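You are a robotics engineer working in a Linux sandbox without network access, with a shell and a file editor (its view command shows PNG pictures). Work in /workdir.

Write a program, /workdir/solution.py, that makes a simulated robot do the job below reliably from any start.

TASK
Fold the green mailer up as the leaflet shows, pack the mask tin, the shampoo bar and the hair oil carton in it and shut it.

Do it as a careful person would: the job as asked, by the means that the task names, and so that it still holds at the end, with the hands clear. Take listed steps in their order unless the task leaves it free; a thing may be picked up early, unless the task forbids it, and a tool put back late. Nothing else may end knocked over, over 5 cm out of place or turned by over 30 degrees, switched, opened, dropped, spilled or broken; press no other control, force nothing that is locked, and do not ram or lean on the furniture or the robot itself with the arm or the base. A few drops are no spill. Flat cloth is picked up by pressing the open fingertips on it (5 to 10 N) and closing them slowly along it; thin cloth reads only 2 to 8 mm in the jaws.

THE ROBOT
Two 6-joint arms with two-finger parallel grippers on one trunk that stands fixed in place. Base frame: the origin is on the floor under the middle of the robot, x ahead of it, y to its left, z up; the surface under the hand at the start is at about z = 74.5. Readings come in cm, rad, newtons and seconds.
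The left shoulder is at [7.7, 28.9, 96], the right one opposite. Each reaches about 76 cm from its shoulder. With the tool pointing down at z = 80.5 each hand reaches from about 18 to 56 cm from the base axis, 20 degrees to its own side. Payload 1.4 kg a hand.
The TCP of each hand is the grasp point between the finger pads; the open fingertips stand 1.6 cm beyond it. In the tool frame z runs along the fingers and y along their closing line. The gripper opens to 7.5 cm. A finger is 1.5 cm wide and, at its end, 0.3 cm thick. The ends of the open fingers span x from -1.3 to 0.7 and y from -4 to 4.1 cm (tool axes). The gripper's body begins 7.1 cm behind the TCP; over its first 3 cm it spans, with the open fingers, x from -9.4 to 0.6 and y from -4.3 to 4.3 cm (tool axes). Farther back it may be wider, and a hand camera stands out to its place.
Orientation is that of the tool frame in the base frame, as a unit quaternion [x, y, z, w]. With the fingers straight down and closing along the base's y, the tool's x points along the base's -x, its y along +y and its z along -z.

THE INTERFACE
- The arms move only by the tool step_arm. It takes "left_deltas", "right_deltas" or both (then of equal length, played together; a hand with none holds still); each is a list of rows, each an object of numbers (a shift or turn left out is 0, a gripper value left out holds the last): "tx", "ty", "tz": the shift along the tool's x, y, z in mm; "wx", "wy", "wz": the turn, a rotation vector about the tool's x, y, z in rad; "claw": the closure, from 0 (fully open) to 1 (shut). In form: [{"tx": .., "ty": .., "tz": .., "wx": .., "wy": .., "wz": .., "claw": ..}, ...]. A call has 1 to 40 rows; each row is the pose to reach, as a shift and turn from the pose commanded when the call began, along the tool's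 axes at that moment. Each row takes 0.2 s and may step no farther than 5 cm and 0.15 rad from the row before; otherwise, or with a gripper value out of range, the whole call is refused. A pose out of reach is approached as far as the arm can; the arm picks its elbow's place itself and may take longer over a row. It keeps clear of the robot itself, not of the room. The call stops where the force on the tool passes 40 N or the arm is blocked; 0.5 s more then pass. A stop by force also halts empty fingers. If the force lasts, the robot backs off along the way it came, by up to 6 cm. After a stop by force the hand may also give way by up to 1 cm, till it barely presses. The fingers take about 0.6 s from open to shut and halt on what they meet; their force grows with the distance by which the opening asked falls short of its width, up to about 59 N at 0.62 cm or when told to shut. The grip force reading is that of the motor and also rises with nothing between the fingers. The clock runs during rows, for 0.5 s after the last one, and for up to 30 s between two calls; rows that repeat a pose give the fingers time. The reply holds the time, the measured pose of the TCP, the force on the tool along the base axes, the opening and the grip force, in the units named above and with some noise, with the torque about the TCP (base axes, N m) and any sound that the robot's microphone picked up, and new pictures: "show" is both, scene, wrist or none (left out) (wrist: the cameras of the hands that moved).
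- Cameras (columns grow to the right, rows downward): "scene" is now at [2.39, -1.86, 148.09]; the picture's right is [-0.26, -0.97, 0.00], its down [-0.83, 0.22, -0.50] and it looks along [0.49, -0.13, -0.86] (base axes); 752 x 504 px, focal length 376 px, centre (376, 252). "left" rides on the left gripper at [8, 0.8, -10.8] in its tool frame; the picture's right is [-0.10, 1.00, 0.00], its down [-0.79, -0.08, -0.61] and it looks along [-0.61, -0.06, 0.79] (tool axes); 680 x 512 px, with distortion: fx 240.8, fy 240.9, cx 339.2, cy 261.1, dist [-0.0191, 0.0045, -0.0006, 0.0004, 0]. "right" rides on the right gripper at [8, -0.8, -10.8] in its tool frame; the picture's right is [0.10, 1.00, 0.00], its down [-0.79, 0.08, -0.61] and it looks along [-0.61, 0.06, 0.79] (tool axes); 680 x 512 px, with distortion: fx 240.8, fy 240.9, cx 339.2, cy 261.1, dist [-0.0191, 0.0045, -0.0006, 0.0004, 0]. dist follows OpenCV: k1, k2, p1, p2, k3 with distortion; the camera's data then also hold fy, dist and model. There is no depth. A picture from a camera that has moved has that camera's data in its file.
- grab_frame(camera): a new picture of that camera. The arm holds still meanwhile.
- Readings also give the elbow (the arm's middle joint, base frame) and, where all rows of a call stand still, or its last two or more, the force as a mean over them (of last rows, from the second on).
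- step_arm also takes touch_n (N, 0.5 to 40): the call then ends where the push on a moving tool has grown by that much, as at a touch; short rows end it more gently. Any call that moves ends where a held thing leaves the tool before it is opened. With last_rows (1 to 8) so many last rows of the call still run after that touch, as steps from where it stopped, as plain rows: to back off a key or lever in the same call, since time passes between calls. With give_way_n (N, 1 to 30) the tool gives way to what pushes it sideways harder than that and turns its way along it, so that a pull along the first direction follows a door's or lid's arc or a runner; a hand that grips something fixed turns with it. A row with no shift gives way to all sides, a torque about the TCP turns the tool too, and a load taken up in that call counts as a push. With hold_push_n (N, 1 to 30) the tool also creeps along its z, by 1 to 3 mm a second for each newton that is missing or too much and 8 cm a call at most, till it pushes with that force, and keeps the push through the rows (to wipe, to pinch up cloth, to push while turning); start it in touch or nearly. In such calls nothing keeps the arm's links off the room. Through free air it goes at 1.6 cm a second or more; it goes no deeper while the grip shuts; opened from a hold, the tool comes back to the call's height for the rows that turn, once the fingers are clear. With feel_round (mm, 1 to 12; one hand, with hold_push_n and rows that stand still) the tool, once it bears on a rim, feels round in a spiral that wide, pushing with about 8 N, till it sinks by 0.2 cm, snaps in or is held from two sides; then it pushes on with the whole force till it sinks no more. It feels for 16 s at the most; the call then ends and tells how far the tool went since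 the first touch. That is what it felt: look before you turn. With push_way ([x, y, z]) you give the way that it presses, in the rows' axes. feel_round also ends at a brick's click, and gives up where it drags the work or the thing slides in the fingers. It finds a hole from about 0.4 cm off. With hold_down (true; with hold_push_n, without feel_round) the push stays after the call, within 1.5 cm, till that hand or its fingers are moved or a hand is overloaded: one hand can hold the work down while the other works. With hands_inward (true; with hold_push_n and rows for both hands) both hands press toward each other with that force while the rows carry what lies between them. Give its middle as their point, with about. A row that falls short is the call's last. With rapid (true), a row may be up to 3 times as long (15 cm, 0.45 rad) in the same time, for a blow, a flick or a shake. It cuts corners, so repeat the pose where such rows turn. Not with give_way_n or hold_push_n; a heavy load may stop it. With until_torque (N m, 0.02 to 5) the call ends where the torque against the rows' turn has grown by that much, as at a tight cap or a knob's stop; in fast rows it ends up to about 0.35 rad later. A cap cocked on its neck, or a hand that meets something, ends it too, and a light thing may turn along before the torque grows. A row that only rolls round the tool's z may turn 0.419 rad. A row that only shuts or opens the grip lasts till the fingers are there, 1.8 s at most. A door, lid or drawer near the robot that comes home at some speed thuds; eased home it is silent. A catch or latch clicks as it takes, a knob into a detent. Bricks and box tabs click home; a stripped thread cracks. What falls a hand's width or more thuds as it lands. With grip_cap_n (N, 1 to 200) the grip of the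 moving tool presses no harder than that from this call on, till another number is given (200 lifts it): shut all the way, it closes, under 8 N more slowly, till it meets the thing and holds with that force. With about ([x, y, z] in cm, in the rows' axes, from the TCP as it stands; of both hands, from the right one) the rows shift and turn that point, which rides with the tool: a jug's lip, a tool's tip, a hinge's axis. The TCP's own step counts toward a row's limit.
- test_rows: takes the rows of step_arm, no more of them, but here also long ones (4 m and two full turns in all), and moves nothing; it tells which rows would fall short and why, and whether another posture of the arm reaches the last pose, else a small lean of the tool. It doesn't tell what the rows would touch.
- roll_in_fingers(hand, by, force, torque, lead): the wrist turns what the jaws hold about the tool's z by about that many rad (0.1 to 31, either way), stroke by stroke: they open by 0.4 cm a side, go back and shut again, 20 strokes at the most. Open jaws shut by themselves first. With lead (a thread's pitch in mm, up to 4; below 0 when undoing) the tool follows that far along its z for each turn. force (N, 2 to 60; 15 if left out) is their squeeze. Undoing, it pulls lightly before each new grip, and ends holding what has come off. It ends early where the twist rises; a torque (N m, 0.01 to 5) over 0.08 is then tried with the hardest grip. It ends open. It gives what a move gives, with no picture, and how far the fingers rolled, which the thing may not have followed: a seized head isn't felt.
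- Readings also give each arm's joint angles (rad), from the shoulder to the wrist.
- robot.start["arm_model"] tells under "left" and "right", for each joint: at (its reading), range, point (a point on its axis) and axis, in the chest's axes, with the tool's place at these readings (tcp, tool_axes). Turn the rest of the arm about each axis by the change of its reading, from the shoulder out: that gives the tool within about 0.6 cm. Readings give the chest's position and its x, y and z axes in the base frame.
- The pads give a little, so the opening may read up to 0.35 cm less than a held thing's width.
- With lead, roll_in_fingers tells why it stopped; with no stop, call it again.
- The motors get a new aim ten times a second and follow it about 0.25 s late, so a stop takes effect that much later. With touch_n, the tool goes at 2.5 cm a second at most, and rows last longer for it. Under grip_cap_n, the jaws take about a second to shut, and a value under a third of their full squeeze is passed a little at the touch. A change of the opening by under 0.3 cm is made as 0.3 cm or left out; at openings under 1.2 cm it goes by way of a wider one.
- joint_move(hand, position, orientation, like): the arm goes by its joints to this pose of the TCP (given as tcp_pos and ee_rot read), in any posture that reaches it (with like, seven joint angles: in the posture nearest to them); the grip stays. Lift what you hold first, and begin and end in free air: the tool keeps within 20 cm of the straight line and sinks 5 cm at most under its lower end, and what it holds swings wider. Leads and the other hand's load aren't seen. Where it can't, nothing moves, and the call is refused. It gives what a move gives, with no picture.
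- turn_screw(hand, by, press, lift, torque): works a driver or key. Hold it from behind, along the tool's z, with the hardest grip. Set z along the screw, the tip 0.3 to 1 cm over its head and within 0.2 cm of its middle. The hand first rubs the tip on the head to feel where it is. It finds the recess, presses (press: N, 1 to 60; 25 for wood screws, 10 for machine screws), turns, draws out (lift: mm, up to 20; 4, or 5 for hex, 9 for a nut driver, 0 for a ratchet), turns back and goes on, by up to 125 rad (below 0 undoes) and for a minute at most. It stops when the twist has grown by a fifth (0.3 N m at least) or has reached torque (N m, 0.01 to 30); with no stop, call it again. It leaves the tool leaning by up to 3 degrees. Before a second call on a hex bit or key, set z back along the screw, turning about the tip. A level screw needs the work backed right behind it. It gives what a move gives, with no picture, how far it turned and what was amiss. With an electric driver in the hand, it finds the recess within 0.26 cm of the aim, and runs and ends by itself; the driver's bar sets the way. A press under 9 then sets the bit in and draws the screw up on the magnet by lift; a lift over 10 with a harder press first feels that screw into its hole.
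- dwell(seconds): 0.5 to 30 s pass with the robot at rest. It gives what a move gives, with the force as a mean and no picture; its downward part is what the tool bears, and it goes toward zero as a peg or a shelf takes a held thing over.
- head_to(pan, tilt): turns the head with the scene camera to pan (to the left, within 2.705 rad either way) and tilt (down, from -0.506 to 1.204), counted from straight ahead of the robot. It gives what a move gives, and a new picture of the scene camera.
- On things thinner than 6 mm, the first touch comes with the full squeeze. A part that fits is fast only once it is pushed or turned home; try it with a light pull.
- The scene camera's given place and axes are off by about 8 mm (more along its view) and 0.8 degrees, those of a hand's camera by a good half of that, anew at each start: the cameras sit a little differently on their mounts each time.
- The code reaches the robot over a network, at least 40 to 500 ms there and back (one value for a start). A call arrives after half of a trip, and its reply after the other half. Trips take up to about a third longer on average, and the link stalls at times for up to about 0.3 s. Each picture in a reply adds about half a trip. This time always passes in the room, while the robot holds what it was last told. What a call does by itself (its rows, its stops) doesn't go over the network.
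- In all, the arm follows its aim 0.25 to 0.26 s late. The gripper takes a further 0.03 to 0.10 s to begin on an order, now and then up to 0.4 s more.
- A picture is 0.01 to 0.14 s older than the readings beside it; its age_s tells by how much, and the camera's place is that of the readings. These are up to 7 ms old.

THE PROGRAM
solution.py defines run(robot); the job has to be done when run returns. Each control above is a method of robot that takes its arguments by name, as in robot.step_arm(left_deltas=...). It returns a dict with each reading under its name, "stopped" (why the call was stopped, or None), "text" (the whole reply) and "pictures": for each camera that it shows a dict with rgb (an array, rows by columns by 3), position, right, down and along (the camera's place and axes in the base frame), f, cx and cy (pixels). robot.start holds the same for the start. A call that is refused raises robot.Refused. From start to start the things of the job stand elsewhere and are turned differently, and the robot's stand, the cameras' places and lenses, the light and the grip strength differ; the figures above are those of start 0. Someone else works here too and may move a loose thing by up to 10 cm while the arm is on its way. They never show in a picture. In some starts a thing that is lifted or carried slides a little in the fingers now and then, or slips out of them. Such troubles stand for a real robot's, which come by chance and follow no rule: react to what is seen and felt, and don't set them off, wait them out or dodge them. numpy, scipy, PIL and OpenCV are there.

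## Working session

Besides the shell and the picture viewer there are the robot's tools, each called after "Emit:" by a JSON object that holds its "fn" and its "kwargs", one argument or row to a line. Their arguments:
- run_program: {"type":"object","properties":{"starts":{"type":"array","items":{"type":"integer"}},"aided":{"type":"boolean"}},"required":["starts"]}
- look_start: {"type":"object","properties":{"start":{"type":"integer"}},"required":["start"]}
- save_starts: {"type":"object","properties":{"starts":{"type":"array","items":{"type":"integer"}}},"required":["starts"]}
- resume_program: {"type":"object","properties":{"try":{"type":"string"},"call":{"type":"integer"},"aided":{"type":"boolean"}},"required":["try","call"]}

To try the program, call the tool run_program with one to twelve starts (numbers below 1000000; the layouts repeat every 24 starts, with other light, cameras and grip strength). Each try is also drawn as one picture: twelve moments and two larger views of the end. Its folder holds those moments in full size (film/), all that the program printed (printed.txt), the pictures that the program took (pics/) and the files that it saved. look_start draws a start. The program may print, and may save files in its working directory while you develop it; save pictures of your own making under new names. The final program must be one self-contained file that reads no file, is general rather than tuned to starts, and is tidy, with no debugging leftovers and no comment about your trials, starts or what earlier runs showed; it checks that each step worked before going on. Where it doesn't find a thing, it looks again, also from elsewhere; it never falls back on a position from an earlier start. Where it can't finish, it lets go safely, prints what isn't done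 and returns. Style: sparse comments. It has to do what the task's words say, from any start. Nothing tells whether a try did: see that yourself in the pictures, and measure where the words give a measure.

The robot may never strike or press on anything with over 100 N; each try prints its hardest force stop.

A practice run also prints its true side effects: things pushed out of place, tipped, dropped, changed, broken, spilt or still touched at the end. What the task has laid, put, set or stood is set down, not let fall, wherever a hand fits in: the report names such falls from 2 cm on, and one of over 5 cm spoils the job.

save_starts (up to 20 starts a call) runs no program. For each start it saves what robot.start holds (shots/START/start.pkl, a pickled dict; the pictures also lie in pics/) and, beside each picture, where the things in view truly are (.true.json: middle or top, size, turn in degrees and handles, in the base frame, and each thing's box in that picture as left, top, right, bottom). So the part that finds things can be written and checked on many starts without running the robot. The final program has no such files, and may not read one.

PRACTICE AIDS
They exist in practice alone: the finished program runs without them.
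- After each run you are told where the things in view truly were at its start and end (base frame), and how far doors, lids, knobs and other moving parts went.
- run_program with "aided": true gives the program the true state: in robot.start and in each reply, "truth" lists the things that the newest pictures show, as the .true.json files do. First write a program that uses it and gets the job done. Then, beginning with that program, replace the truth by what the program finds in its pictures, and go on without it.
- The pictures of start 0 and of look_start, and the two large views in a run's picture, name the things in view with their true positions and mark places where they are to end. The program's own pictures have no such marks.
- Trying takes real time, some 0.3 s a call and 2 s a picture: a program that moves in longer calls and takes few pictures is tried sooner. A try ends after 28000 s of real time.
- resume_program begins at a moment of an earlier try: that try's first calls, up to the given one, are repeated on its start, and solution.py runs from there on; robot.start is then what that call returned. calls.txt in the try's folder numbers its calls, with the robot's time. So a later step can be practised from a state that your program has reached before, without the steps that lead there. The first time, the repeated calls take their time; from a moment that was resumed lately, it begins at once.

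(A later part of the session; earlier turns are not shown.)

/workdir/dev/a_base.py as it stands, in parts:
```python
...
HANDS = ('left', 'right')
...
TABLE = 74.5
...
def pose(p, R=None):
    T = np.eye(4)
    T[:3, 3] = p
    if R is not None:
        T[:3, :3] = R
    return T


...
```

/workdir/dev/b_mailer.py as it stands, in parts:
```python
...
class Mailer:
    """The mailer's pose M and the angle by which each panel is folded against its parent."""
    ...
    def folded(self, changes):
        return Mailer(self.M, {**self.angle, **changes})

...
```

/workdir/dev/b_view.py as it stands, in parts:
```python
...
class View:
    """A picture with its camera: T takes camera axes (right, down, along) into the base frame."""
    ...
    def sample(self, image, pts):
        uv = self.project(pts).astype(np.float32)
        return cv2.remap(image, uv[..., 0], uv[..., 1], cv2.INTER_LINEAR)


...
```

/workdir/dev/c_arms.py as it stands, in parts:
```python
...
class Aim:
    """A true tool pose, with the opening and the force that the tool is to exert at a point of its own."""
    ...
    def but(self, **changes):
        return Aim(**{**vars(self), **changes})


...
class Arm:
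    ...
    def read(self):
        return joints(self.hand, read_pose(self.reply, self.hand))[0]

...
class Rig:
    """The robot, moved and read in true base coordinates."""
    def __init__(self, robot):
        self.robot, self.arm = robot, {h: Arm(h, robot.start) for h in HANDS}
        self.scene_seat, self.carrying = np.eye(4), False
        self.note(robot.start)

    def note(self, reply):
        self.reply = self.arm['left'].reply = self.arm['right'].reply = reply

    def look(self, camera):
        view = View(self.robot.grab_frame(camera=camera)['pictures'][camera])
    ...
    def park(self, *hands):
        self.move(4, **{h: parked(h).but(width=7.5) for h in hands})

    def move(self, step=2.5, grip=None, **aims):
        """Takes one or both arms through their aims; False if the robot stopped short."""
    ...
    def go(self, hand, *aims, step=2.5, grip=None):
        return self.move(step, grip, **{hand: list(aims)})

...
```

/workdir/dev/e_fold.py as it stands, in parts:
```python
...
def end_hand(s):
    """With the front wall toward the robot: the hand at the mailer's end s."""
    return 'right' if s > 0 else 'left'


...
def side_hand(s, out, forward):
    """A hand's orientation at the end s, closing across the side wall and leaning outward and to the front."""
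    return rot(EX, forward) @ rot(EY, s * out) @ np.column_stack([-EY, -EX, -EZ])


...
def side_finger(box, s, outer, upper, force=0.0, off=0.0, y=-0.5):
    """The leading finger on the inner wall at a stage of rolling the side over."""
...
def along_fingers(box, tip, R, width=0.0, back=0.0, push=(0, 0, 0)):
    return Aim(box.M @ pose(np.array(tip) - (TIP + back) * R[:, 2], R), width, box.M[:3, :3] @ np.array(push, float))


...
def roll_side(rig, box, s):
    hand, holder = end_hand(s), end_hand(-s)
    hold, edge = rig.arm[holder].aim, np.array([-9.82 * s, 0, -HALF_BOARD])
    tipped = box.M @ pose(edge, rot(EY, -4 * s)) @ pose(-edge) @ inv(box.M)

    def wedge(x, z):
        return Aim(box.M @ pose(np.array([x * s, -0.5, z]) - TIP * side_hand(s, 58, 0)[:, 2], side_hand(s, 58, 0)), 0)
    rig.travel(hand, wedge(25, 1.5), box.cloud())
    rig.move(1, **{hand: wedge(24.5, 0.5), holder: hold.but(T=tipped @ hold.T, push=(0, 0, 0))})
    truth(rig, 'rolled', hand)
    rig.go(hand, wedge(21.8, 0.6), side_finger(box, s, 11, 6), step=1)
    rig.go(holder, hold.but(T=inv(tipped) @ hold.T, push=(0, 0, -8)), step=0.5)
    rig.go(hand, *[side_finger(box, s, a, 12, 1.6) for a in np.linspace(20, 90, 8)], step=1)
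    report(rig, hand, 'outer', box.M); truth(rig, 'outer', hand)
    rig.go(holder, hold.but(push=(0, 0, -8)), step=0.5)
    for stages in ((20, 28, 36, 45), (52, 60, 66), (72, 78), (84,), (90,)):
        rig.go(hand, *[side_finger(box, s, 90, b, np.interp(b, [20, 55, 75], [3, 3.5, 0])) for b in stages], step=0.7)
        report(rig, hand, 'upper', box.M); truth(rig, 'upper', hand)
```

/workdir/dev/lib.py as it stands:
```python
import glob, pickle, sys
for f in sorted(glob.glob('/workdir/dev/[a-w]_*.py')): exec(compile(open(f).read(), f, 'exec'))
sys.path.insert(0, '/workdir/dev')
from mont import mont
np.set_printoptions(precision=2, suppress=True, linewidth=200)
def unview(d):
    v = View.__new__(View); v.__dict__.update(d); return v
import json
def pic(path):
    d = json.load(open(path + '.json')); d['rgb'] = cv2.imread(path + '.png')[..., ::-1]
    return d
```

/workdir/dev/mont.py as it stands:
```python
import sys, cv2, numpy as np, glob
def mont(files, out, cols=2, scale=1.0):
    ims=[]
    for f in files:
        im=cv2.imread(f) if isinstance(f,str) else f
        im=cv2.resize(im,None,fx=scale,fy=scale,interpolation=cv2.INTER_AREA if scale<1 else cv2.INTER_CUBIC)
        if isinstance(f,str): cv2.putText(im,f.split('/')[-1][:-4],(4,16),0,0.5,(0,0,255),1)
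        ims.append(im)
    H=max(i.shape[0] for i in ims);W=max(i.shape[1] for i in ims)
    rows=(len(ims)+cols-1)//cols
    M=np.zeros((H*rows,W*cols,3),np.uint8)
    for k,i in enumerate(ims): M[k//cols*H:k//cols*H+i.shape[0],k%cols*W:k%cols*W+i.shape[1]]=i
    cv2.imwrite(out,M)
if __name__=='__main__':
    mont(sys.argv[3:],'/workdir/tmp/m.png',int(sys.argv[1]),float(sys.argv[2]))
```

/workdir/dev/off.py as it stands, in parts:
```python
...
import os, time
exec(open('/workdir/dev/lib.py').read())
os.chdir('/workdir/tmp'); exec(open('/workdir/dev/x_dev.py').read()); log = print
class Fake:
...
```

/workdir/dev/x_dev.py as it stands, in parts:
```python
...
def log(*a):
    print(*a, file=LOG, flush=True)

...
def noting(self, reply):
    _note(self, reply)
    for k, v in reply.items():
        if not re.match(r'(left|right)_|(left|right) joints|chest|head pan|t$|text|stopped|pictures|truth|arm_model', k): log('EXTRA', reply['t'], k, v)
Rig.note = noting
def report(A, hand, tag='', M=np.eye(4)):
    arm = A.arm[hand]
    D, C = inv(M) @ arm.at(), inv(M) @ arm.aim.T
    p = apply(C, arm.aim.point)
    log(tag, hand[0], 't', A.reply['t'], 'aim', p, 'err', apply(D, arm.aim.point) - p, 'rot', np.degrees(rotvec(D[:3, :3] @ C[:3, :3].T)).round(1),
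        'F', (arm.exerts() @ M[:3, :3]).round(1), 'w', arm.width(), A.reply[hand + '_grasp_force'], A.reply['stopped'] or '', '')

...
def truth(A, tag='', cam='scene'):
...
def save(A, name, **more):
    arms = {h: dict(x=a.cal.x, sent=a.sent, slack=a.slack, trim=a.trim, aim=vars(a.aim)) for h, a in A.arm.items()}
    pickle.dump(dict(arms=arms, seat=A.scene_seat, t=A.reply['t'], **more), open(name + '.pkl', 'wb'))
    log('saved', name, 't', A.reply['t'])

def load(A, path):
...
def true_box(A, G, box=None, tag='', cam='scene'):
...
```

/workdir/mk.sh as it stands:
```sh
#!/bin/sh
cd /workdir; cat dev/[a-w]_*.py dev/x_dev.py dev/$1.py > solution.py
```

```bash
cd /workdir
cat > dev/e1.py <<'E'


def run(robot):
    A = Rig(robot)
    d = load(A, '042_start6/rolled'); G = d['G']
    box = Mailer(d['M'], d['angle'])
    box = true_box(A, G, box, 'start', 'left')
    box = box.folded({('top', -1): 75, ('inner', -1): 105, ('outer', -1): 90})
    R = side_hand(-1, 0, 46)
    def palm(z, width, F=0, y=-3.2):
        p = np.array([0.6, 0, -7.1])
        return Aim(box.M @ pose(np.array([-9.3, y, z]) - R @ p, R), width, (0, 0, -F), p)
    A.go('left', palm(7.8, 2, y=-5), palm(7.8, 2), step=0.7)
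    for z, F in ((6.7, 0), (6.7, 4), (6.6, 10)):
        A.go('left', palm(z, 2, F), step=0.5); report(A, 'left', F, box.M)
    for F in (10, 14, 18, 22):
        for w in (0, 1.3):
            A.go('left', palm(6.6, w, F), step=0.4); report(A, 'left', (F, w), box.M); truth(A, '', 'left')
            if A.reply.get('heard'): break
        if A.reply.get('heard'): break
    A.go('left', palm(6.5, 3), palm(7.5, 3), step=0.7); truth(A, 'off', 'left')
E
./mk.sh e1; ./dry
```

```text
dry ok 20.700000000000003
```

Emit:
{"fn": "resume_program", "kwargs": {
  "try": "042_start6",
  "call": 214,
  "aided": true
}}

```text
start 6: the program ran to its end; ended at 549 s after 11 calls; force stops 0; side effects: mailer right front ear is still touched; mailer right back ear is still touched; picture: runs/044_start6/film.png
truly, at the start (base frame, cm): green mailer middle [44.0, -8.5, 74.6], turned -1.0 degrees; mask tin middle [52.8, -29.9, 75.7], turned -41.0 degrees; green mailer inside top [44.0, -8.1, 74.8], turned -1.0 degrees; shampoo bar middle [34.7, 27.6, 75.5], turned -108.0 degrees; hair oil carton middle [59.1, 24.8, 75.6], turned -104.0 degrees; green mailer left lid wing middle [33.1, 9.1, 74.6], turned to 0.0 degrees (shut 90.0, open 0.0); green mailer left back ear middle [32.0, 0.3, 74.6], turned to 0.0 degrees (shut 90.0, open 0.0); green mailer tuck flap middle [44.2, 17.2, 74.6], turned to -0.0 degrees (shut 90.0, open 0.0); green mailer lid middle [44.1, 9.0, 74.6], turned to -0.0 degrees (shut 90.0, open 0.0); green mailer left front ear middle [31.9, -17.0, 74.6], turned to -0.0 degrees (shut 90.0, open 0.0); green mailer left outer wall middle [31.0, -8.4, 74.6], turned to -0.0 degrees (shut 90.0, open 0.0); green mailer left wall top middle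 [27.5, -8.3, 74.6], turned to 0.0 degrees (shut 90.0, open 0.0); green mailer left inner wall middle [24.0, -8.3, 74.6], turned to 0.0 degrees (shut 90.0, open 0.0); green mailer back wall middle [44.0, 0.3, 74.6], turned to -0.0 degrees (shut 90.0, open 0.0); green mailer front wall middle [43.9, -17.3, 74.6], turned to 0.0 degrees (shut 90.0, open 0.0); green mailer right lid wing middle [55.1, 8.9, 74.6], turned to 0.0 degrees (shut 90.0, open 0.0)
truly, at the end (base frame, cm): green mailer middle [45.3, -1.9, 74.7], turned -99.0 degrees; mask tin middle [52.8, -29.9, 75.7], turned -41.0 degrees; green mailer inside top [45.7, -2.0, 74.8], turned -99.0 degrees; shampoo bar middle [34.7, 27.6, 75.5], turned -108.0 degrees; hair oil carton middle [59.1, 24.8, 75.6], turned -104.0 degrees; green mailer left outer wall middle [46.8, 7.8, 77.8], turned to 89.5 degrees (shut 90.0, open 0.0); green mailer right front ear middle [40.5, -10.7, 77.8], turned to 92.2 degrees (shut 90.0, open 0.0); green mailer left front ear middle [43.5, 8.0, 77.8], turned to 89.5 degrees (shut 90.0, open 0.0); green mailer left wall top middle [46.8, 7.5, 81.0], turned to 89.5 degrees (shut 90.0, open 0.0); green mailer right back ear middle [47.1, -11.6, 77.8], turned to 93.5 degrees (shut 90.0, open 0.0); green mailer right outer wall middle [43.3, -14.7, 74.7], turned to 0.6 degrees (shut 90.0, open 0.0); green mailer right wall top middle [42.8, -18.2, 74.7], turned to 0.0 degrees (shut 90.0, open 0.0); green mailer front wall middle [39.5, -1.0, 77.8], turned to 86.0 degrees (shut 90.0, open 0.0); green mailer right inner wall middle [42.2, -21.6, 74.8], turned to -0.0 degrees (shut 90.0, open 0.0); green mailer left lid wing middle [53.1, 8.0, 86.5], turned to -0.1 degrees (shut 90.0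, open 0.0); green mailer back wall middle [51.0, -2.8, 77.8], turned to 87.3 degrees (shut 90.0, open 0.0)
truly, parts that move: green mailer left lid wing turns from 90 (shut) to 0 (open) degrees: 0 at the start, -0.1 to 0 on the way, -0.1 at the end; green mailer left back ear turns from 90 (shut) to 0 (open) degrees: 0 at the start, 0 to 0 on the way, 0 at the end; green mailer tuck flap turns from 90 (shut) to 0 (open) degrees: -0 at the start, -0 to -0 on the way, -0 at the end; green mailer lid turns from 90 (shut) to 0 (open) degrees: -0 at the start, -0 to -0 on the way, -0 at the end; green mailer left front ear turns from 90 (shut) to 0 (open) degrees: -0 at the start, -0 to 90.2 on the way, 89.5 at the end; green mailer left outer wall turns from 90 (shut) to 0 (open) degrees: -0 at the start, -0 to 90 on the way, 89.5 at the end; green mailer left wall top turns from 90 (shut) to 0 (open) degrees: 0 at the start, 0 to 89.5 on the way, 89.5 at the end; green mailer left inner wall turns from 90 (shut) to 0 (open) degrees: 0 at the start, 0 to 107.7 on the way, 89.8 at the end
```

```bash
cd /workdir; ./lg | cut -c1-160
```

```text
EXTRA 533.6 taken 
    start (44.4, -1.3, 74.6, -94.0, 0) BW=87 FW=86 LFE=90 LIW=90 LOW=90 LWT=78 RBE=90 RFE=90 ROW=1
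0 l t 537.6 aim [-7.08  3.51  1.05] err [ 0.79 -0.21  0.85] rot [-0.2 -0.9 -1.1] F [ 1.   5.3 -5.2] w 2.09 5.9  
4 l t 539.4 aim [-9.3 -3.2  6.7] err [ 0.61 -0.08  0.61] rot [ 0.4 -1.  -1.5] F [ 0.   3.4 -8.2] w 2.09 6.4  
10 l t 541.6 aim [-9.3 -3.2  6.6] err [ 0.65 -0.02  0.48] rot [ 0.8 -1.6 -1.6] F [ -0.4   2.1 -12.7] w 2.13 6.6  
(10, 0) l t 543.5 aim [-9.3 -3.2  6.6] err [0.29 0.   0.53] rot [ 0.9  0.2 -2.5] F [  1.9   3.9 -16.4] w 0.91 52.7  
     (45.4, -1.9, 74.6, -99.0, 0) FW=86 LFE=90 LIW=108 LOW=90 LWT=72 RBE=93 RFE=92 ROW=1
EXTRA 545.6 heard click, click
(10, 1.3) l t 545.6 aim [-9.3 -3.2  6.6] err [ 0.25 -0.02  0.35] rot [ 0.6 -0.5 -1.8] F [  0.7   2.  -13.3] w 1.33 0.1  
     BW=87 FW=86 LFE=90 LIW=91 LOW=90 LWT=89 RBE=93 RFE=92 ROW=1
    off (45.3, -1.9, 74.7, -99.0, 0) FW=86 LFE=90 LIW=90 LOW=90 LWT=90 RBE=94 RFE=92 ROW=1
```

```bash
cd /workdir
cat > dev/e1.py <<'E'


def run(robot):
    A = Rig(robot)
    d = load(A, '036_start6/shut'); G = d['G']
    box = Mailer(d['M'], d['angle'])
    box = true_box(A, G, box, 'start', 'left')
    R = side_hand(-1, 0, 46)
    def palm(z, width, F=0, y=-3.6):
        p = np.array([0.6, 0, -7.1])
        return Aim(box.M @ pose(np.array([-9.3, y, z]) - R @ p, R), width, (0, 0, -F), p)
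    A.go('left', A.arm['left'].aim.but(width=3, push=(0, 0, 0)))
    A.go('left', palm(8, 3, y=-5), palm(8, 3), step=0.7)
    for z, F in ((7.1, 0), (7, 10), (7, 18)):
        A.go('left', palm(z, 3, F), step=0.5); report(A, 'left', F, box.M); truth(A, '', 'left')
    for F in (14, 18, 22):
        for w in (0, 1.3):
            A.go('left', palm(6.9, w, F), step=0.4); report(A, 'left', (F, w), box.M); truth(A, '', 'left')
            if A.reply.get('heard'): break
        if A.reply.get('heard'): break
    A.go('left', palm(6.9, 3), palm(8, 3), step=0.7); truth(A, 'off', 'left')
E
./mk.sh e1; ./dry
```

```text
dry ok 20.8
```

Emit:
{"fn": "resume_program", "kwargs": {
  "try": "036_start6",
  "call": 189,
  "aided": true
}}

```text
start 6: the program ran to its end; ended at 529 s after 23 calls; force stops 0; side effects: mailer front is still touched; picture: runs/045_start6/film.png
truly, at the start (base frame, cm): green mailer middle [44.0, -8.5, 74.6], turned -1.0 degrees; mask tin middle [52.8, -29.9, 75.7], turned -41.0 degrees; green mailer inside top [44.0, -8.1, 74.8], turned -1.0 degrees; shampoo bar middle [34.7, 27.6, 75.5], turned -108.0 degrees; hair oil carton middle [59.1, 24.8, 75.6], turned -104.0 degrees; green mailer left lid wing middle [33.1, 9.1, 74.6], turned to 0.0 degrees (shut 90.0, open 0.0); green mailer left back ear middle [32.0, 0.3, 74.6], turned to 0.0 degrees (shut 90.0, open 0.0); green mailer tuck flap middle [44.2, 17.2, 74.6], turned to -0.0 degrees (shut 90.0, open 0.0); green mailer lid middle [44.1, 9.0, 74.6], turned to -0.0 degrees (shut 90.0, open 0.0); green mailer left front ear middle [31.9, -17.0, 74.6], turned to -0.0 degrees (shut 90.0, open 0.0); green mailer left outer wall middle [31.0, -8.4, 74.6], turned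 to -0.0 degrees (shut 90.0, open 0.0); green mailer left wall top middle [27.5, -8.3, 74.6], turned to 0.0 degrees (shut 90.0, open 0.0); green mailer left inner wall middle [24.0, -8.3, 74.6], turned to 0.0 degrees (shut 90.0, open 0.0); green mailer back wall middle [44.0, 0.3, 74.6], turned to -0.0 degrees (shut 90.0, open 0.0); green mailer front wall middle [43.9, -17.3, 74.6], turned to 0.0 degrees (shut 90.0, open 0.0); green mailer right lid wing middle [55.1, 8.9, 74.6], turned to 0.0 degrees (shut 90.0, open 0.0)
truly, at the end (base frame, cm): green mailer middle [44.1, -1.6, 74.6], turned -94.0 degrees; green mailer inside top [44.5, -1.6, 74.8], turned -94.0 degrees; shampoo bar middle [34.7, 27.6, 75.5], turned -108.0 degrees; hair oil carton middle [59.1, 24.8, 75.6], turned -104.0 degrees; green mailer left inner wall middle [44.8, 7.6, 77.8], turned to 88.9 degrees (shut 90.0, open 0.0); green mailer left back ear middle [48.0, 7.7, 77.8], turned to 89.5 degrees (shut 90.0, open 0.0); green mailer left outer wall middle [44.8, 8.3, 77.8], turned to 89.5 degrees (shut 90.0, open 0.0); green mailer left wall top middle [44.8, 7.9, 81.0], turned to 90.4 degrees (shut 90.0, open 0.0); green mailer right front ear middle [40.3, -10.4, 77.7], turned to 98.6 degrees (shut 90.0, open 0.0); green mailer left front ear middle [41.6, 8.2, 77.7], turned to 89.5 degrees (shut 90.0, open 0.0); green mailer front wall middle [38.4, -1.2, 77.8], turned to 88.8 degrees (shut 90.0, open 0.0); green mailer right back ear middle [46.7, -11.4, 77.8], turned to 85.4 degrees (shut 90.0, open 0.0); green mailer right outer wall middle [43.2, -14.5, 74.7], turned to 0.7 degrees (shut 90.0, open 0.0); green mailer left lid wing middle [51.0, 9.0, 86.5], turned to -0.1 degrees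 (shut 90.0, open 0.0); green mailer back wall middle [49.9, -2.0, 77.8], turned to 87.7 degrees (shut 90.0, open 0.0); green mailer right wall top middle [43.0, -18.0, 74.7], turned to 0.0 degrees (shut 90.0, open 0.0)
truly, parts that move: green mailer left lid wing turns from 90 (shut) to 0 (open) degrees: 0 at the start, -0.1 to 0 on the way, -0.1 at the end; green mailer left back ear turns from 90 (shut) to 0 (open) degrees: 0 at the start, 0 to 91.1 on the way, 89.5 at the end; green mailer tuck flap turns from 90 (shut) to 0 (open) degrees: -0 at the start, -0 to -0 on the way, -0 at the end; green mailer lid turns from 90 (shut) to 0 (open) degrees: -0 at the start, -0 to -0 on the way, -0 at the end; green mailer left front ear turns from 90 (shut) to 0 (open) degrees: -0 at the start, -0 to 90.2 on the way, 89.5 at the end; green mailer left outer wall turns from 90 (shut) to 0 (open) degrees: -0 at the start, -0 to 90.5 on the way, 89.5 at the end; green mailer left wall top turns from 90 (shut) to 0 (open) degrees: 0 at the start, 0 to 90.4 on the way, 90.4 at the end; green mailer left inner wall turns from 90 (shut) to 0 (open) degrees: 0 at the start, 0 to 124.1 on the way, 88.9 at the end
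```

```bash
cd /workdir; ./lg | cut -c1-160
```

```text
EXTRA 499.5 taken 
    start (44.0, -1.6, 74.6, -94.0, 0) BW=78 FW=89 LBE=90 LFE=90 LIW=124 LOW=90 LWT=55 RBE=85 RFE=99 ROW=1
0 l t 504.8 aim [-7.25  3.11  1.45] err [ 0.7  -0.27  0.47] rot [-0.2 -0.9 -1. ] F [ 0.3  3.4 -3.3] w 3.04 0.4  
     (44.1, -1.6, 74.6, -94.0, 0) BW=79 FW=89 LBE=89 LFE=90 LIW=111 LOW=89 LWT=48 RBE=85 RFE=99 ROW=1
10 l t 508.4 aim [-9.3 -3.6  7. ] err [ 0.62 -0.12  0.27] rot [ 0.1 -1.  -1.3] F [ -0.4   2.5 -12.3] w 3.04 0.9  
     BW=79 FW=89 LBE=89 LFE=90 LIW=104 LOW=89 LWT=55 RBE=85 RFE=99 ROW=1
18 l t 511.4 aim [-9.3 -3.6  7. ] err [0.78 0.   0.31] rot [ 0.6 -1.6 -1.3] F [ -0.8   2.1 -19.6] w 3.04 0.0  
     BW=80 FW=89 LBE=89 LFE=90 LIW=99 LOW=89 LWT=59 RBE=85 RFE=99 ROW=1
(14, 0) l t 513.8 aim [-9.3 -3.6  6.9] err [ 0.02 -0.07  0.32] rot [-0.1 -0.4 -1. ] F [  0.8   2.3 -16.3] w 0.91 51.5  
     BW=80 FW=89 LBE=90 LFE=90 LIW=116 LOW=90 LWT=62 RBE=85 RFE=99 ROW=1
(14, 1.3) l t 515.4 aim [-9.3 -3.6  6.9] err [ 0.11 -0.02  0.35] rot [ 0.  -0.4 -0.5] F [  0.7   2.2 -16.1] w 1.29 1.8  
     BW=81 FW=89 LBE=90 LFE=90 LIW=115 LOW=90 LWT=60 RBE=85 RFE=99 ROW=1
(18, 0) l t 517.7 aim [-9.3 -3.6  6.9] err [ 0.17 -0.05  0.28] rot [ 0.2  0.  -0.9] F [  0.9   2.6 -20.8] w 0.84 45.2  
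     (44.1, -1.6, 74.7, -94.0, 0) BW=82 FW=89 LBE=90 LFE=90 LIW=115 LOW=90 LWT=65 RBE=85 RFE=99 ROW=1
(18, 1.3) l t 519.7 aim [-9.3 -3.6  6.9] err [0.36 0.06 0.25] rot [ 0.8 -0.7 -0.1] F [ -0.1   1.3 -19.1] w 1.56 14.8  
     BW=82 FW=89 LBE=91 LFE=90 LIW=101 LOW=90 LWT=72 RBE=85 RFE=99 ROW=1
(22, 0) l t 522.0 aim [-9.3 -3.6  6.9] err [0.14 0.04 0.33] rot [ 0.7 -0.4 -0.2] F [  0.5   1.4 -23.3] w 0.87 40.7  
     (44.1, -1.6, 74.6, -94.0, 0) BW=83 FW=88 LBE=90 LFE=90 LIW=107 LOW=90 LWT=73 RBE=85 RFE=99 ROW=1
EXTRA 523.7 heard click, click
(22, 1.3) l t 523.7 aim [-9.3 -3.6  6.9] err [ 0.16 -0.06  0.06] rot [ 0.7 -0.6 -0.3] F [ -0.1   0.5 -22.3] w 1.29 0.1  
     BW=83 FW=89 LBE=90 LFE=90 LIW=99 LOW=90 LWT=81 RBE=85 RFE=99 ROW=1
    off BW=88 FW=89 LBE=90 LFE=90 LIW=89 LOW=90 LWT=90 RBE=85 RFE=99 ROW=1
```

```bash
cd /workdir
python3 - <<'E'
import re
p='/workdir/dev/e_fold.py'; s=open(p).read()
i=s.index("    for stages in ((20, 28, 36, 45)")
s=s[:i]+'''    rig.go(hand, *[side_finger(box, s, 90, b, np.interp(b, [20, 55, 75], [3, 3.5, 1])) for b in (20, 28, 36, 45, 52, 60, 66, 72, 78)], step=0.7)
    report(rig, hand, 'upper', box.M); truth(rig, 'upper', hand)


def lock_side(rig, box, s):
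    """Leans the gripper's heel on the rolled wall and squeezes it until both tabs click into their slots."""
    hand, R, heel = end_hand(s), side_hand(s, 0, 46), np.array([0.6, 0, -7.1])

    def pressing(z, width, force=0, y=-3.6):
        x = 9.3 - 0.3 * max(0, width - 1.3)
        return Aim(box.M @ pose(np.array([x * s, y, z]) - R @ heel, R), width, (0, 0, -force), heel)
    before = rig.clicks
    rig.go(hand, pressing(8, 3.2, y=-5), pressing(8, 3.2), pressing(7.1, 3.2), pressing(7, 3.2, 8), step=0.7)
    for force in (12, 16, 20, 22, 22, 22):
        rig.go(hand, pressing(6.9, 0, force), step=0.4)
        rig.go(hand, pressing(6.9, 1.3, force), step=0.4)
        report(rig, hand, force, box.M); truth(rig, 'lock', hand)
        if rig.clicks >= before + 2:
            break
    rig.go(hand, pressing(7, 2.2), pressing(7.6, 2.2), step=0.7)
    return rig.clicks >= before + 2


def on_side(box, s, width=0.0, back=0.0, push=0):
    """An aim with the fingers on both sides of the wall at the end s."""
    return along_fingers(box, (9.5 * s, 0.6, 1.0), side_hand(s, 0, 36), width, back, (0, 0, -push))
'''
open(p,'w').write(s)
p='/workdir/dev/c_arms.py'; s=open(p).read()
s=s.replace("self.scene_seat, self.carrying = np.eye(4), False","self.scene_seat, self.carrying, self.clicks = np.eye(4), False, 0")
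s=s.replace("        self.reply = self.arm['left'].reply = self.arm['right'].reply = reply\n","        self.reply = self.arm['left'].reply = self.arm['right'].reply = reply\n        self.clicks += str(reply.get('heard')).count('click')\n")
open(p,'w').write(s)
p='/workdir/dev/x_dev.py'; s=open(p).read()
s=s.replace("|truth|arm_model'","|truth|arm_model|taken|stops so far'")
open(p,'w').write(s)
E
cat > dev/e1.py <<'E'


def run(robot):
    A = Rig(robot)
    d = load(A, '042_start6/clamped'); G = d['G']
    box = Mailer(d['M'], d['angle'])
    roll_side(A, box, -1)
    log(lock_side(A, box, -1))
    box = true_box(A, G, box, 'locked', 'left')
    A.go('left', on_side(box, -1, 2.2), on_side(box, -1), step=0.7)
    A.go('right', on_side(box, 1, 3), on_side(box, 1, 3, 9), step=1.2)
    box = true_box(A, G, box, 'swap')
    roll_side(A, box, 1)
    log(lock_side(A, box, 1))
    box = true_box(A, G, box, 'locked', 'right')
    A.move(1.2, **{end_hand(s): [on_side(box, s, 2.4), on_side(box, s, 2.4, 9)] for s in (1, -1)})
    A.park(*HANDS)
    box = true_box(A, G, box, 'done')
    log(box.angle)
    save(A, 'tray', G=G, M=box.M, angle=box.angle)
E
./mk.sh e1; ./dry
```

```text
dry ok 93.40000000000003
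```

Emit:
{"fn": "resume_program", "kwargs": {
  "try": "042_start6",
  "call": 196,
  "aided": true
}}

```text
start 6: the program ran to its end; ended at 595 s after 41 calls; force stops 0; side effects: none; picture: runs/046_start6/film.png
truly, at the start (base frame, cm): green mailer middle [44.0, -8.5, 74.6], turned -1.0 degrees; mask tin middle [52.8, -29.9, 75.7], turned -41.0 degrees; green mailer inside top [44.0, -8.1, 74.8], turned -1.0 degrees; shampoo bar middle [34.7, 27.6, 75.5], turned -108.0 degrees; hair oil carton middle [59.1, 24.8, 75.6], turned -104.0 degrees; green mailer left lid wing middle [33.1, 9.1, 74.6], turned to 0.0 degrees (shut 90.0, open 0.0); green mailer left back ear middle [32.0, 0.3, 74.6], turned to 0.0 degrees (shut 90.0, open 0.0); green mailer tuck flap middle [44.2, 17.2, 74.6], turned to -0.0 degrees (shut 90.0, open 0.0); green mailer lid middle [44.1, 9.0, 74.6], turned to -0.0 degrees (shut 90.0, open 0.0); green mailer left front ear middle [31.9, -17.0, 74.6], turned to -0.0 degrees (shut 90.0, open 0.0); green mailer left outer wall middle [31.0, -8.4, 74.6], turned to -0.0 degrees (shut 90.0, open 0.0); green mailer left wall top middle [27.5, -8.3, 74.6], turned to 0.0 degrees (shut 90.0, open 0.0); green mailer left inner wall middle [24.0, -8.3, 74.6], turned to 0.0 degrees (shut 90.0, open 0.0); green mailer back wall middle [44.0, 0.3, 74.6], turned to -0.0 degrees (shut 90.0, open 0.0); green mailer front wall middle [43.9, -17.3, 74.6], turned to 0.0 degrees (shut 90.0, open 0.0); green mailer right lid wing middle [55.1, 8.9, 74.6], turned to 0.0 degrees (shut 90.0, open 0.0)
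truly, at the end (base frame, cm): green mailer middle [45.2, -0.9, 74.6], turned -94.0 degrees; mask tin middle [53.0, -29.6, 75.7], turned -45.0 degrees; green mailer inside top [45.6, -0.9, 74.8], turned -94.0 degrees; shampoo bar middle [34.7, 27.6, 75.5], turned -108.0 degrees; hair oil carton middle [59.1, 24.8, 75.6], turned -104.0 degrees; green mailer left wall top middle [45.9, 8.6, 81.0], turned to 86.7 degrees (shut 90.0, open 0.0); green mailer left front ear middle [42.7, 8.8, 77.7], turned to 89.5 degrees (shut 90.0, open 0.0); green mailer left lid wing middle [51.8, 9.8, 86.5], turned to -0.1 degrees (shut 90.0, open 0.0); green mailer right lid wing middle [50.4, -12.3, 86.5], turned to -0.0 degrees (shut 90.0, open 0.0); green mailer right wall top middle [44.6, -10.4, 81.0], turned to 89.3 degrees (shut 90.0, open 0.0); green mailer left outer wall middle [45.9, 9.0, 77.8], turned to 89.6 degrees (shut 90.0, open 0.0); green mailer left inner wall middle [45.8, 8.2, 77.9], turned to 92.7 degrees (shut 90.0, open 0.0); green mailer right outer wall middle [44.6, -10.7, 77.8], turned to 89.6 degrees (shut 90.0, open 0.0); green mailer right inner wall middle [44.6, -10.0, 77.9], turned to 90.1 degrees (shut 90.0, open 0.0); green mailer left back ear middle [49.0, 8.4, 77.7], turned to 89.5 degrees (shut 90.0, open 0.0); green mailer front wall middle [39.5, -0.5, 77.8], turned to 89.1 degrees (shut 90.0, open 0.0)
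truly, parts that move: green mailer left lid wing turns from 90 (shut) to 0 (open) degrees: 0 at the start, -0.1 to 0 on the way, -0.1 at the end; green mailer left back ear turns from 90 (shut) to 0 (open) degrees: 0 at the start, 0 to 90 on the way, 89.5 at the end; green mailer tuck flap turns from 90 (shut) to 0 (open) degrees: -0 at the start, -0 to 0.5 on the way, 0.5 at the end; green mailer lid turns from 90 (shut) to 0 (open) degrees: -0 at the start, -0.1 to 0.2 on the way, 0.2 at the end; green mailer left front ear turns from 90 (shut) to 0 (open) degrees: -0 at the start, -0 to 97.8 on the way, 89.5 at the end; green mailer left outer wall turns from 90 (shut) to 0 (open) degrees: -0 at the start, -0 to 90.4 on the way, 89.6 at the end; green mailer left wall top turns from 90 (shut) to 0 (open) degrees: 0 at the start, 0 to 97.3 on the way, 86.7 at the end; green mailer left inner wall turns from 90 (shut) to 0 (open) degrees: 0 at the start, 0 to 108.5 on the way, 92.7 at the end
```

```bash
cd /workdir; ./lg | cut -c1-200; tail -1 $(ls -d runs/*/|tail -1)calls.txt
```

```text
    rolled (44.2, -1.2, 75.3, -93.0, 4) BW=87 FW=86 RBE=90 RFE=90 ROW=4
outer l t 520.1 aim [-8.06 -0.5  11.61] err [-0.06 -0.31 -0.17] rot [-0.9  0.3 -0.2] F [ 2.2  1.  -1.1] w 0.57 0.0  
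    outer (44.3, -1.2, 74.7, -93.0, 0) FW=86 LBE=90 LFE=98 LIW=10 LOW=90 LWT=11 RBE=92 RFE=92 ROW=1
upper l t 526.9 aim [-6.79 -0.5   2.16] err [0.12 0.08 0.18] rot [ 0.3 -0.4  0.1] F [-0.9  0.2 -0.9] w 3.42 0.3  
    upper (44.3, -1.2, 74.6, -93.0, 0) FW=86 LBE=89 LFE=89 LIW=60 LOW=89 LWT=94 RBE=90 RFE=90 ROW=1
EXTRA 535.4 heard click, click
12 l t 535.4 aim [-9.3 -3.6  6.9] err [0.32 0.02 0.14] rot [-0.1 -0.6 -1.8] F [  0.3   1.6 -13.5] w 1.25 0.0  
    lock (44.7, -1.4, 74.6, -95.0, 0) BW=87 LBE=90 LFE=90 LIW=94 LOW=90 LWT=86 RBE=91 RFE=90 ROW=1
True
    locked (44.7, -1.4, 74.7, -95.0, 0) LBE=90 LFE=90 LIW=93 LOW=90 LWT=86 RBE=91 RFE=90 ROW=1
    swap (44.7, -1.4, 74.7, -95.0, 0) BW=87 FW=86 LBE=90 LFE=90 LOW=90 LWT=86 RBE=86 RFE=90
    rolled (44.8, -1.4, 75.2, -95.0, 3) BW=87 FW=86 LBE=90 LFE=90 LOW=90 LWT=86 RFE=90
outer r t 566.5 aim [ 8.06 -0.5  11.61] err [-0.06 -0.22 -0.18] rot [-0.3  0.2  0.4] F [-1.1  0.1 -0.6] w 0.42 0.1  
    outer (44.9, -1.3, 74.6, -95.0, 0) FW=86 LBE=90 LFE=90 LIW=93 LOW=90 LWT=88 RFE=90 RIW=10 ROW=90 RWT=12
upper r t 573.8 aim [ 6.79 -0.5   2.16] err [-0.37  0.23  0.42] rot [0.3 0.7 0.4] F [ 1.   0.8 -1.7] w 3.46 1.1  
    upper (45.0, -1.2, 74.6, -94.0, 0) BW=88 FW=87 LFE=90 LIW=93 LOW=90 LWT=87 RFE=89 RIW=52 ROW=89 RWT=98
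12 r t 581.5 aim [ 9.3 -3.6  6.9] err [-0.13 -0.04  0.39] rot [-0.4  0.7  1.3] F [  0.1   1.2 -14.3] w 1.25 0.1  
    lock (45.3, -1.1, 74.6, -93.0, 0) BW=86 FW=86 LFE=90 LOW=90 LWT=87 RFE=90 RIW=109 ROW=90 RWT=70
EXTRA 585.0 heard click, click
16 r t 585.0 aim [ 9.3 -3.6  6.9] err [-0.2  -0.    0.17] rot [0.2 0.4 0.7] F [  0.6   0.  -17. ] w 1.25 0.1  
    lock BW=88 FW=88 LFE=90 LOW=90 LWT=87 RFE=90 RIW=91 ROW=90 RWT=89
True
    locked (45.3, -1.1, 74.6, -93.0, 0) BW=88 FW=88 LFE=90 LOW=90 LWT=87 RFE=90 RIW=90 ROW=90 RWT=89
    done (45.2, -0.9, 74.6, -94.0, 0) FW=89 LFE=90 LIW=93 LOW=90 LWT=87 RFE=90 RIW=90 ROW=90 RWT=89
{'base': 0.0, 'front': 89.1, 'back': 88.2, 'lid': -0.0, 'tuck': 0.7, ('front ear', 1): 89.5, ('back ear', 1): 85.6, ('outer', 1): 89.6, ('top', 1): 89.3, ('inner', 1): 90.1, ('wing', 1): -0.0, ('front
saved tray t 595.0
237 595.3 s grab_frame
```

```bash
cd /workdir; ls runs/046_start6/pics | tail -2; ls tmp | grep -i leaf; python3 - <<'E'
from PIL import Image
import glob
f=sorted(glob.glob('/workdir/runs/046_start6/pics/*scene.png'))[-1]
im=Image.open(f); im.crop((200,60,560,330)).resize((1080,810),Image.LANCZOS).save('/workdir/tmp/m.png')
E
```

```text
291_scene.json
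291_scene.png
```

View /workdir/tmp/m.png

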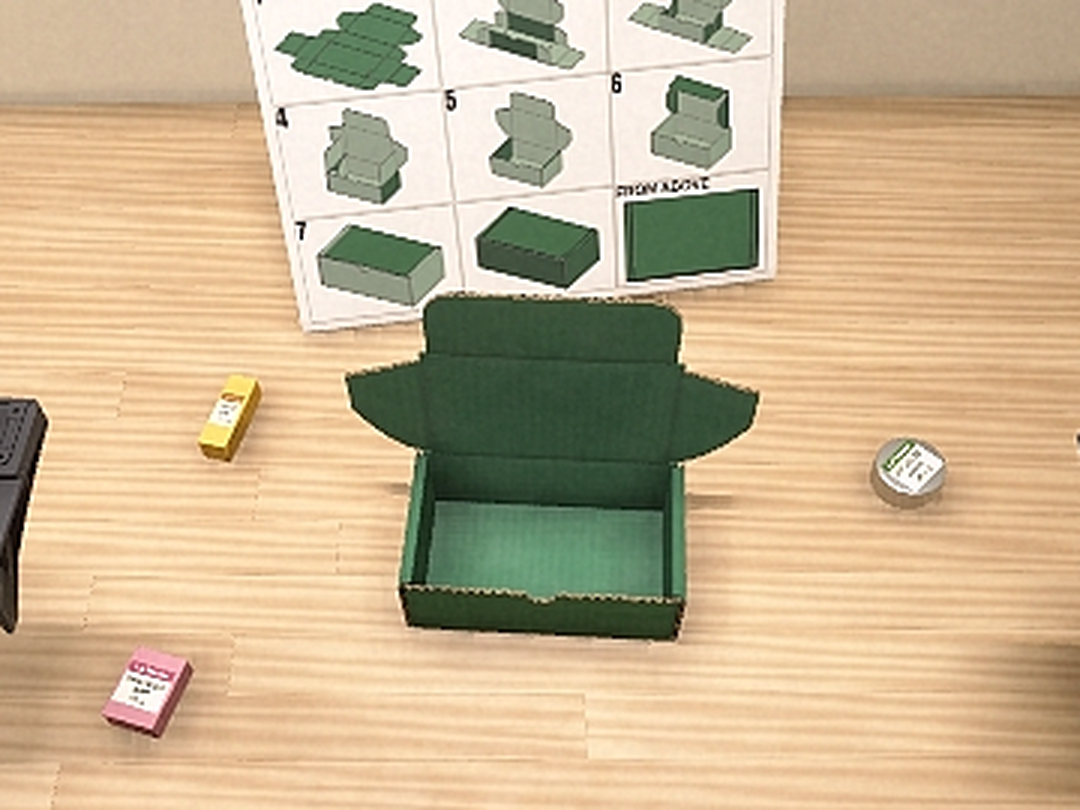

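```bash
cd /workdir; python3 - <<'E'
import json,glob
for s in range(24):
    seen={}
    for f in glob.glob(f'shots/{s}/pics/*.true.json'):
        d=json.load(open(f))
        for t in (d if isinstance(d,list) else d.get('things',d)):
            if not t['name'].startswith('green mailer ') : seen[t['name']]=t
    print(s, ' | '.join(f"{n.split()[-1]} {t['centre'][0]:.0f},{t['centre'][1]:.0f} {t.get('yaw',0):.0f}" for n,t in sorted(seen.items()) if 'centre' in t), {tuple(t['size']) for t in seen.values()}-{(19.6,11.3,0.3),(5.5,5.5,2.4),(4.0,5.6,2.0),(2.4,7.2,2.2)} or '')
E
python3 - <<'E'
import pickle,numpy as np,cv2
exec(open('/workdir/dev/lib.py').read())
tiles=[]
for s in range(24):
    st=pickle.load(open(f'/workdir/shots/{s}/start.pkl','rb'))
    v=View(st['pictures']['scene'])
    xs,ys=np.meshgrid(np.arange(100,10,-0.5),np.arange(65,-65,-0.5),indexing='ij')
    im=v.sample(v.rgb,np.stack([xs,ys,np.full_like(xs,TABLE)],-1))
    im=np.ascontiguousarray(im[...,::-1]); cv2.putText(im,str(s),(3,14),0,0.5,(0,0,255),1); im[-1]=0; im[:,-1]=0
    tiles.append(im)
cv2.imwrite('/workdir/tmp/m.png',np.vstack([np.hstack(tiles[i:i+6]) for i in range(0,24,6)]))
E
```

```text
0 mailer 48,-8 -40 | carton 67,26 138 | tin 39,-44 -125 | bar 42,24 -8 
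1 mailer 47,3 42 | carton 55,26 -73 | tin 47,-21 101 | bar 33,40 -21 
2 mailer 41,1 -97 | carton 68,26 74 | tin 43,-31 51 | bar 55,24 -137 
3 mailer 42,6 -83 | carton 41,36 131 | tin 48,-31 18 | bar 56,26 -172 
4 mailer 43,-0 -104 | carton 62,18 -42 | tin 45,-34 -46 | bar 49,30 -90 
5 mailer 50,-1 62 | carton 40,31 40 | tin 37,-29 46 | bar 55,29 -99 
6 mailer 44,-8 -1 | carton 59,25 -104 | tin 53,-30 -41 | bar 35,28 -108 
7 mailer 50,-4 113 | carton 34,22 160 | tin 42,-31 -110 | bar 62,19 -100 
8 mailer 54,-7 72 | carton 48,19 -76 | tin 47,-46 126 | bar 56,29 -74 
9 mailer 49,-10 -141 | carton 48,28 104 | tin 34,-40 163 | bar 44,18 42 
10 mailer 49,3 -45 | carton 38,32 8 | tin 46,-25 92 | bar 46,30 6 
11 mailer 47,-21 -40 | carton 61,16 -109 | tin 59,-45 49 | bar 32,24 74 
12 mailer 40,-7 -137 | carton 43,28 -85 | tin 38,-36 110 | bar 30,17 12 
13 mailer 39,-7 -90 | carton 60,11 95 | tin 38,-43 57 | bar 56,18 -15 
14 mailer 36,-9 -83 | carton 47,17 153 | tin 54,-31 -11 | bar 38,22 -149 
15 mailer 48,4 -62 | carton 69,34 67 | tin 47,-21 -39 | bar 49,32 123 
16 mailer 36,-7 -26 | carton 53,37 -48 | tin 26,-23 -88 | bar 36,32 129 
17 mailer 36,5 -114 | carton 31,34 -137 | tin 34,-28 -47 | bar 44,34 55 
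18 mailer 37,1 -93 | carton 57,24 123 | tin 44,-33 -174 | bar 27,31 -121 
19 mailer 46,-1 -76 | carton 76,15 178 | tin 65,-28 84 | bar 36,26 105 
20 mailer 45,-9 -178 | carton 36,29 93 | tin 46,-49 -178 | bar 53,22 30 
21 mailer 39,7 -94 | carton 58,24 82 | tin 52,-26 -134 | bar 52,30 41 
22 mailer 46,-5 -76 | carton 54,18 -41 | tin 59,-43 -19 | bar 42,27 74 
23 mailer 45,4 -54 | carton 49,37 -15 | tin 31,-29 175 | bar 41,36 9 
```

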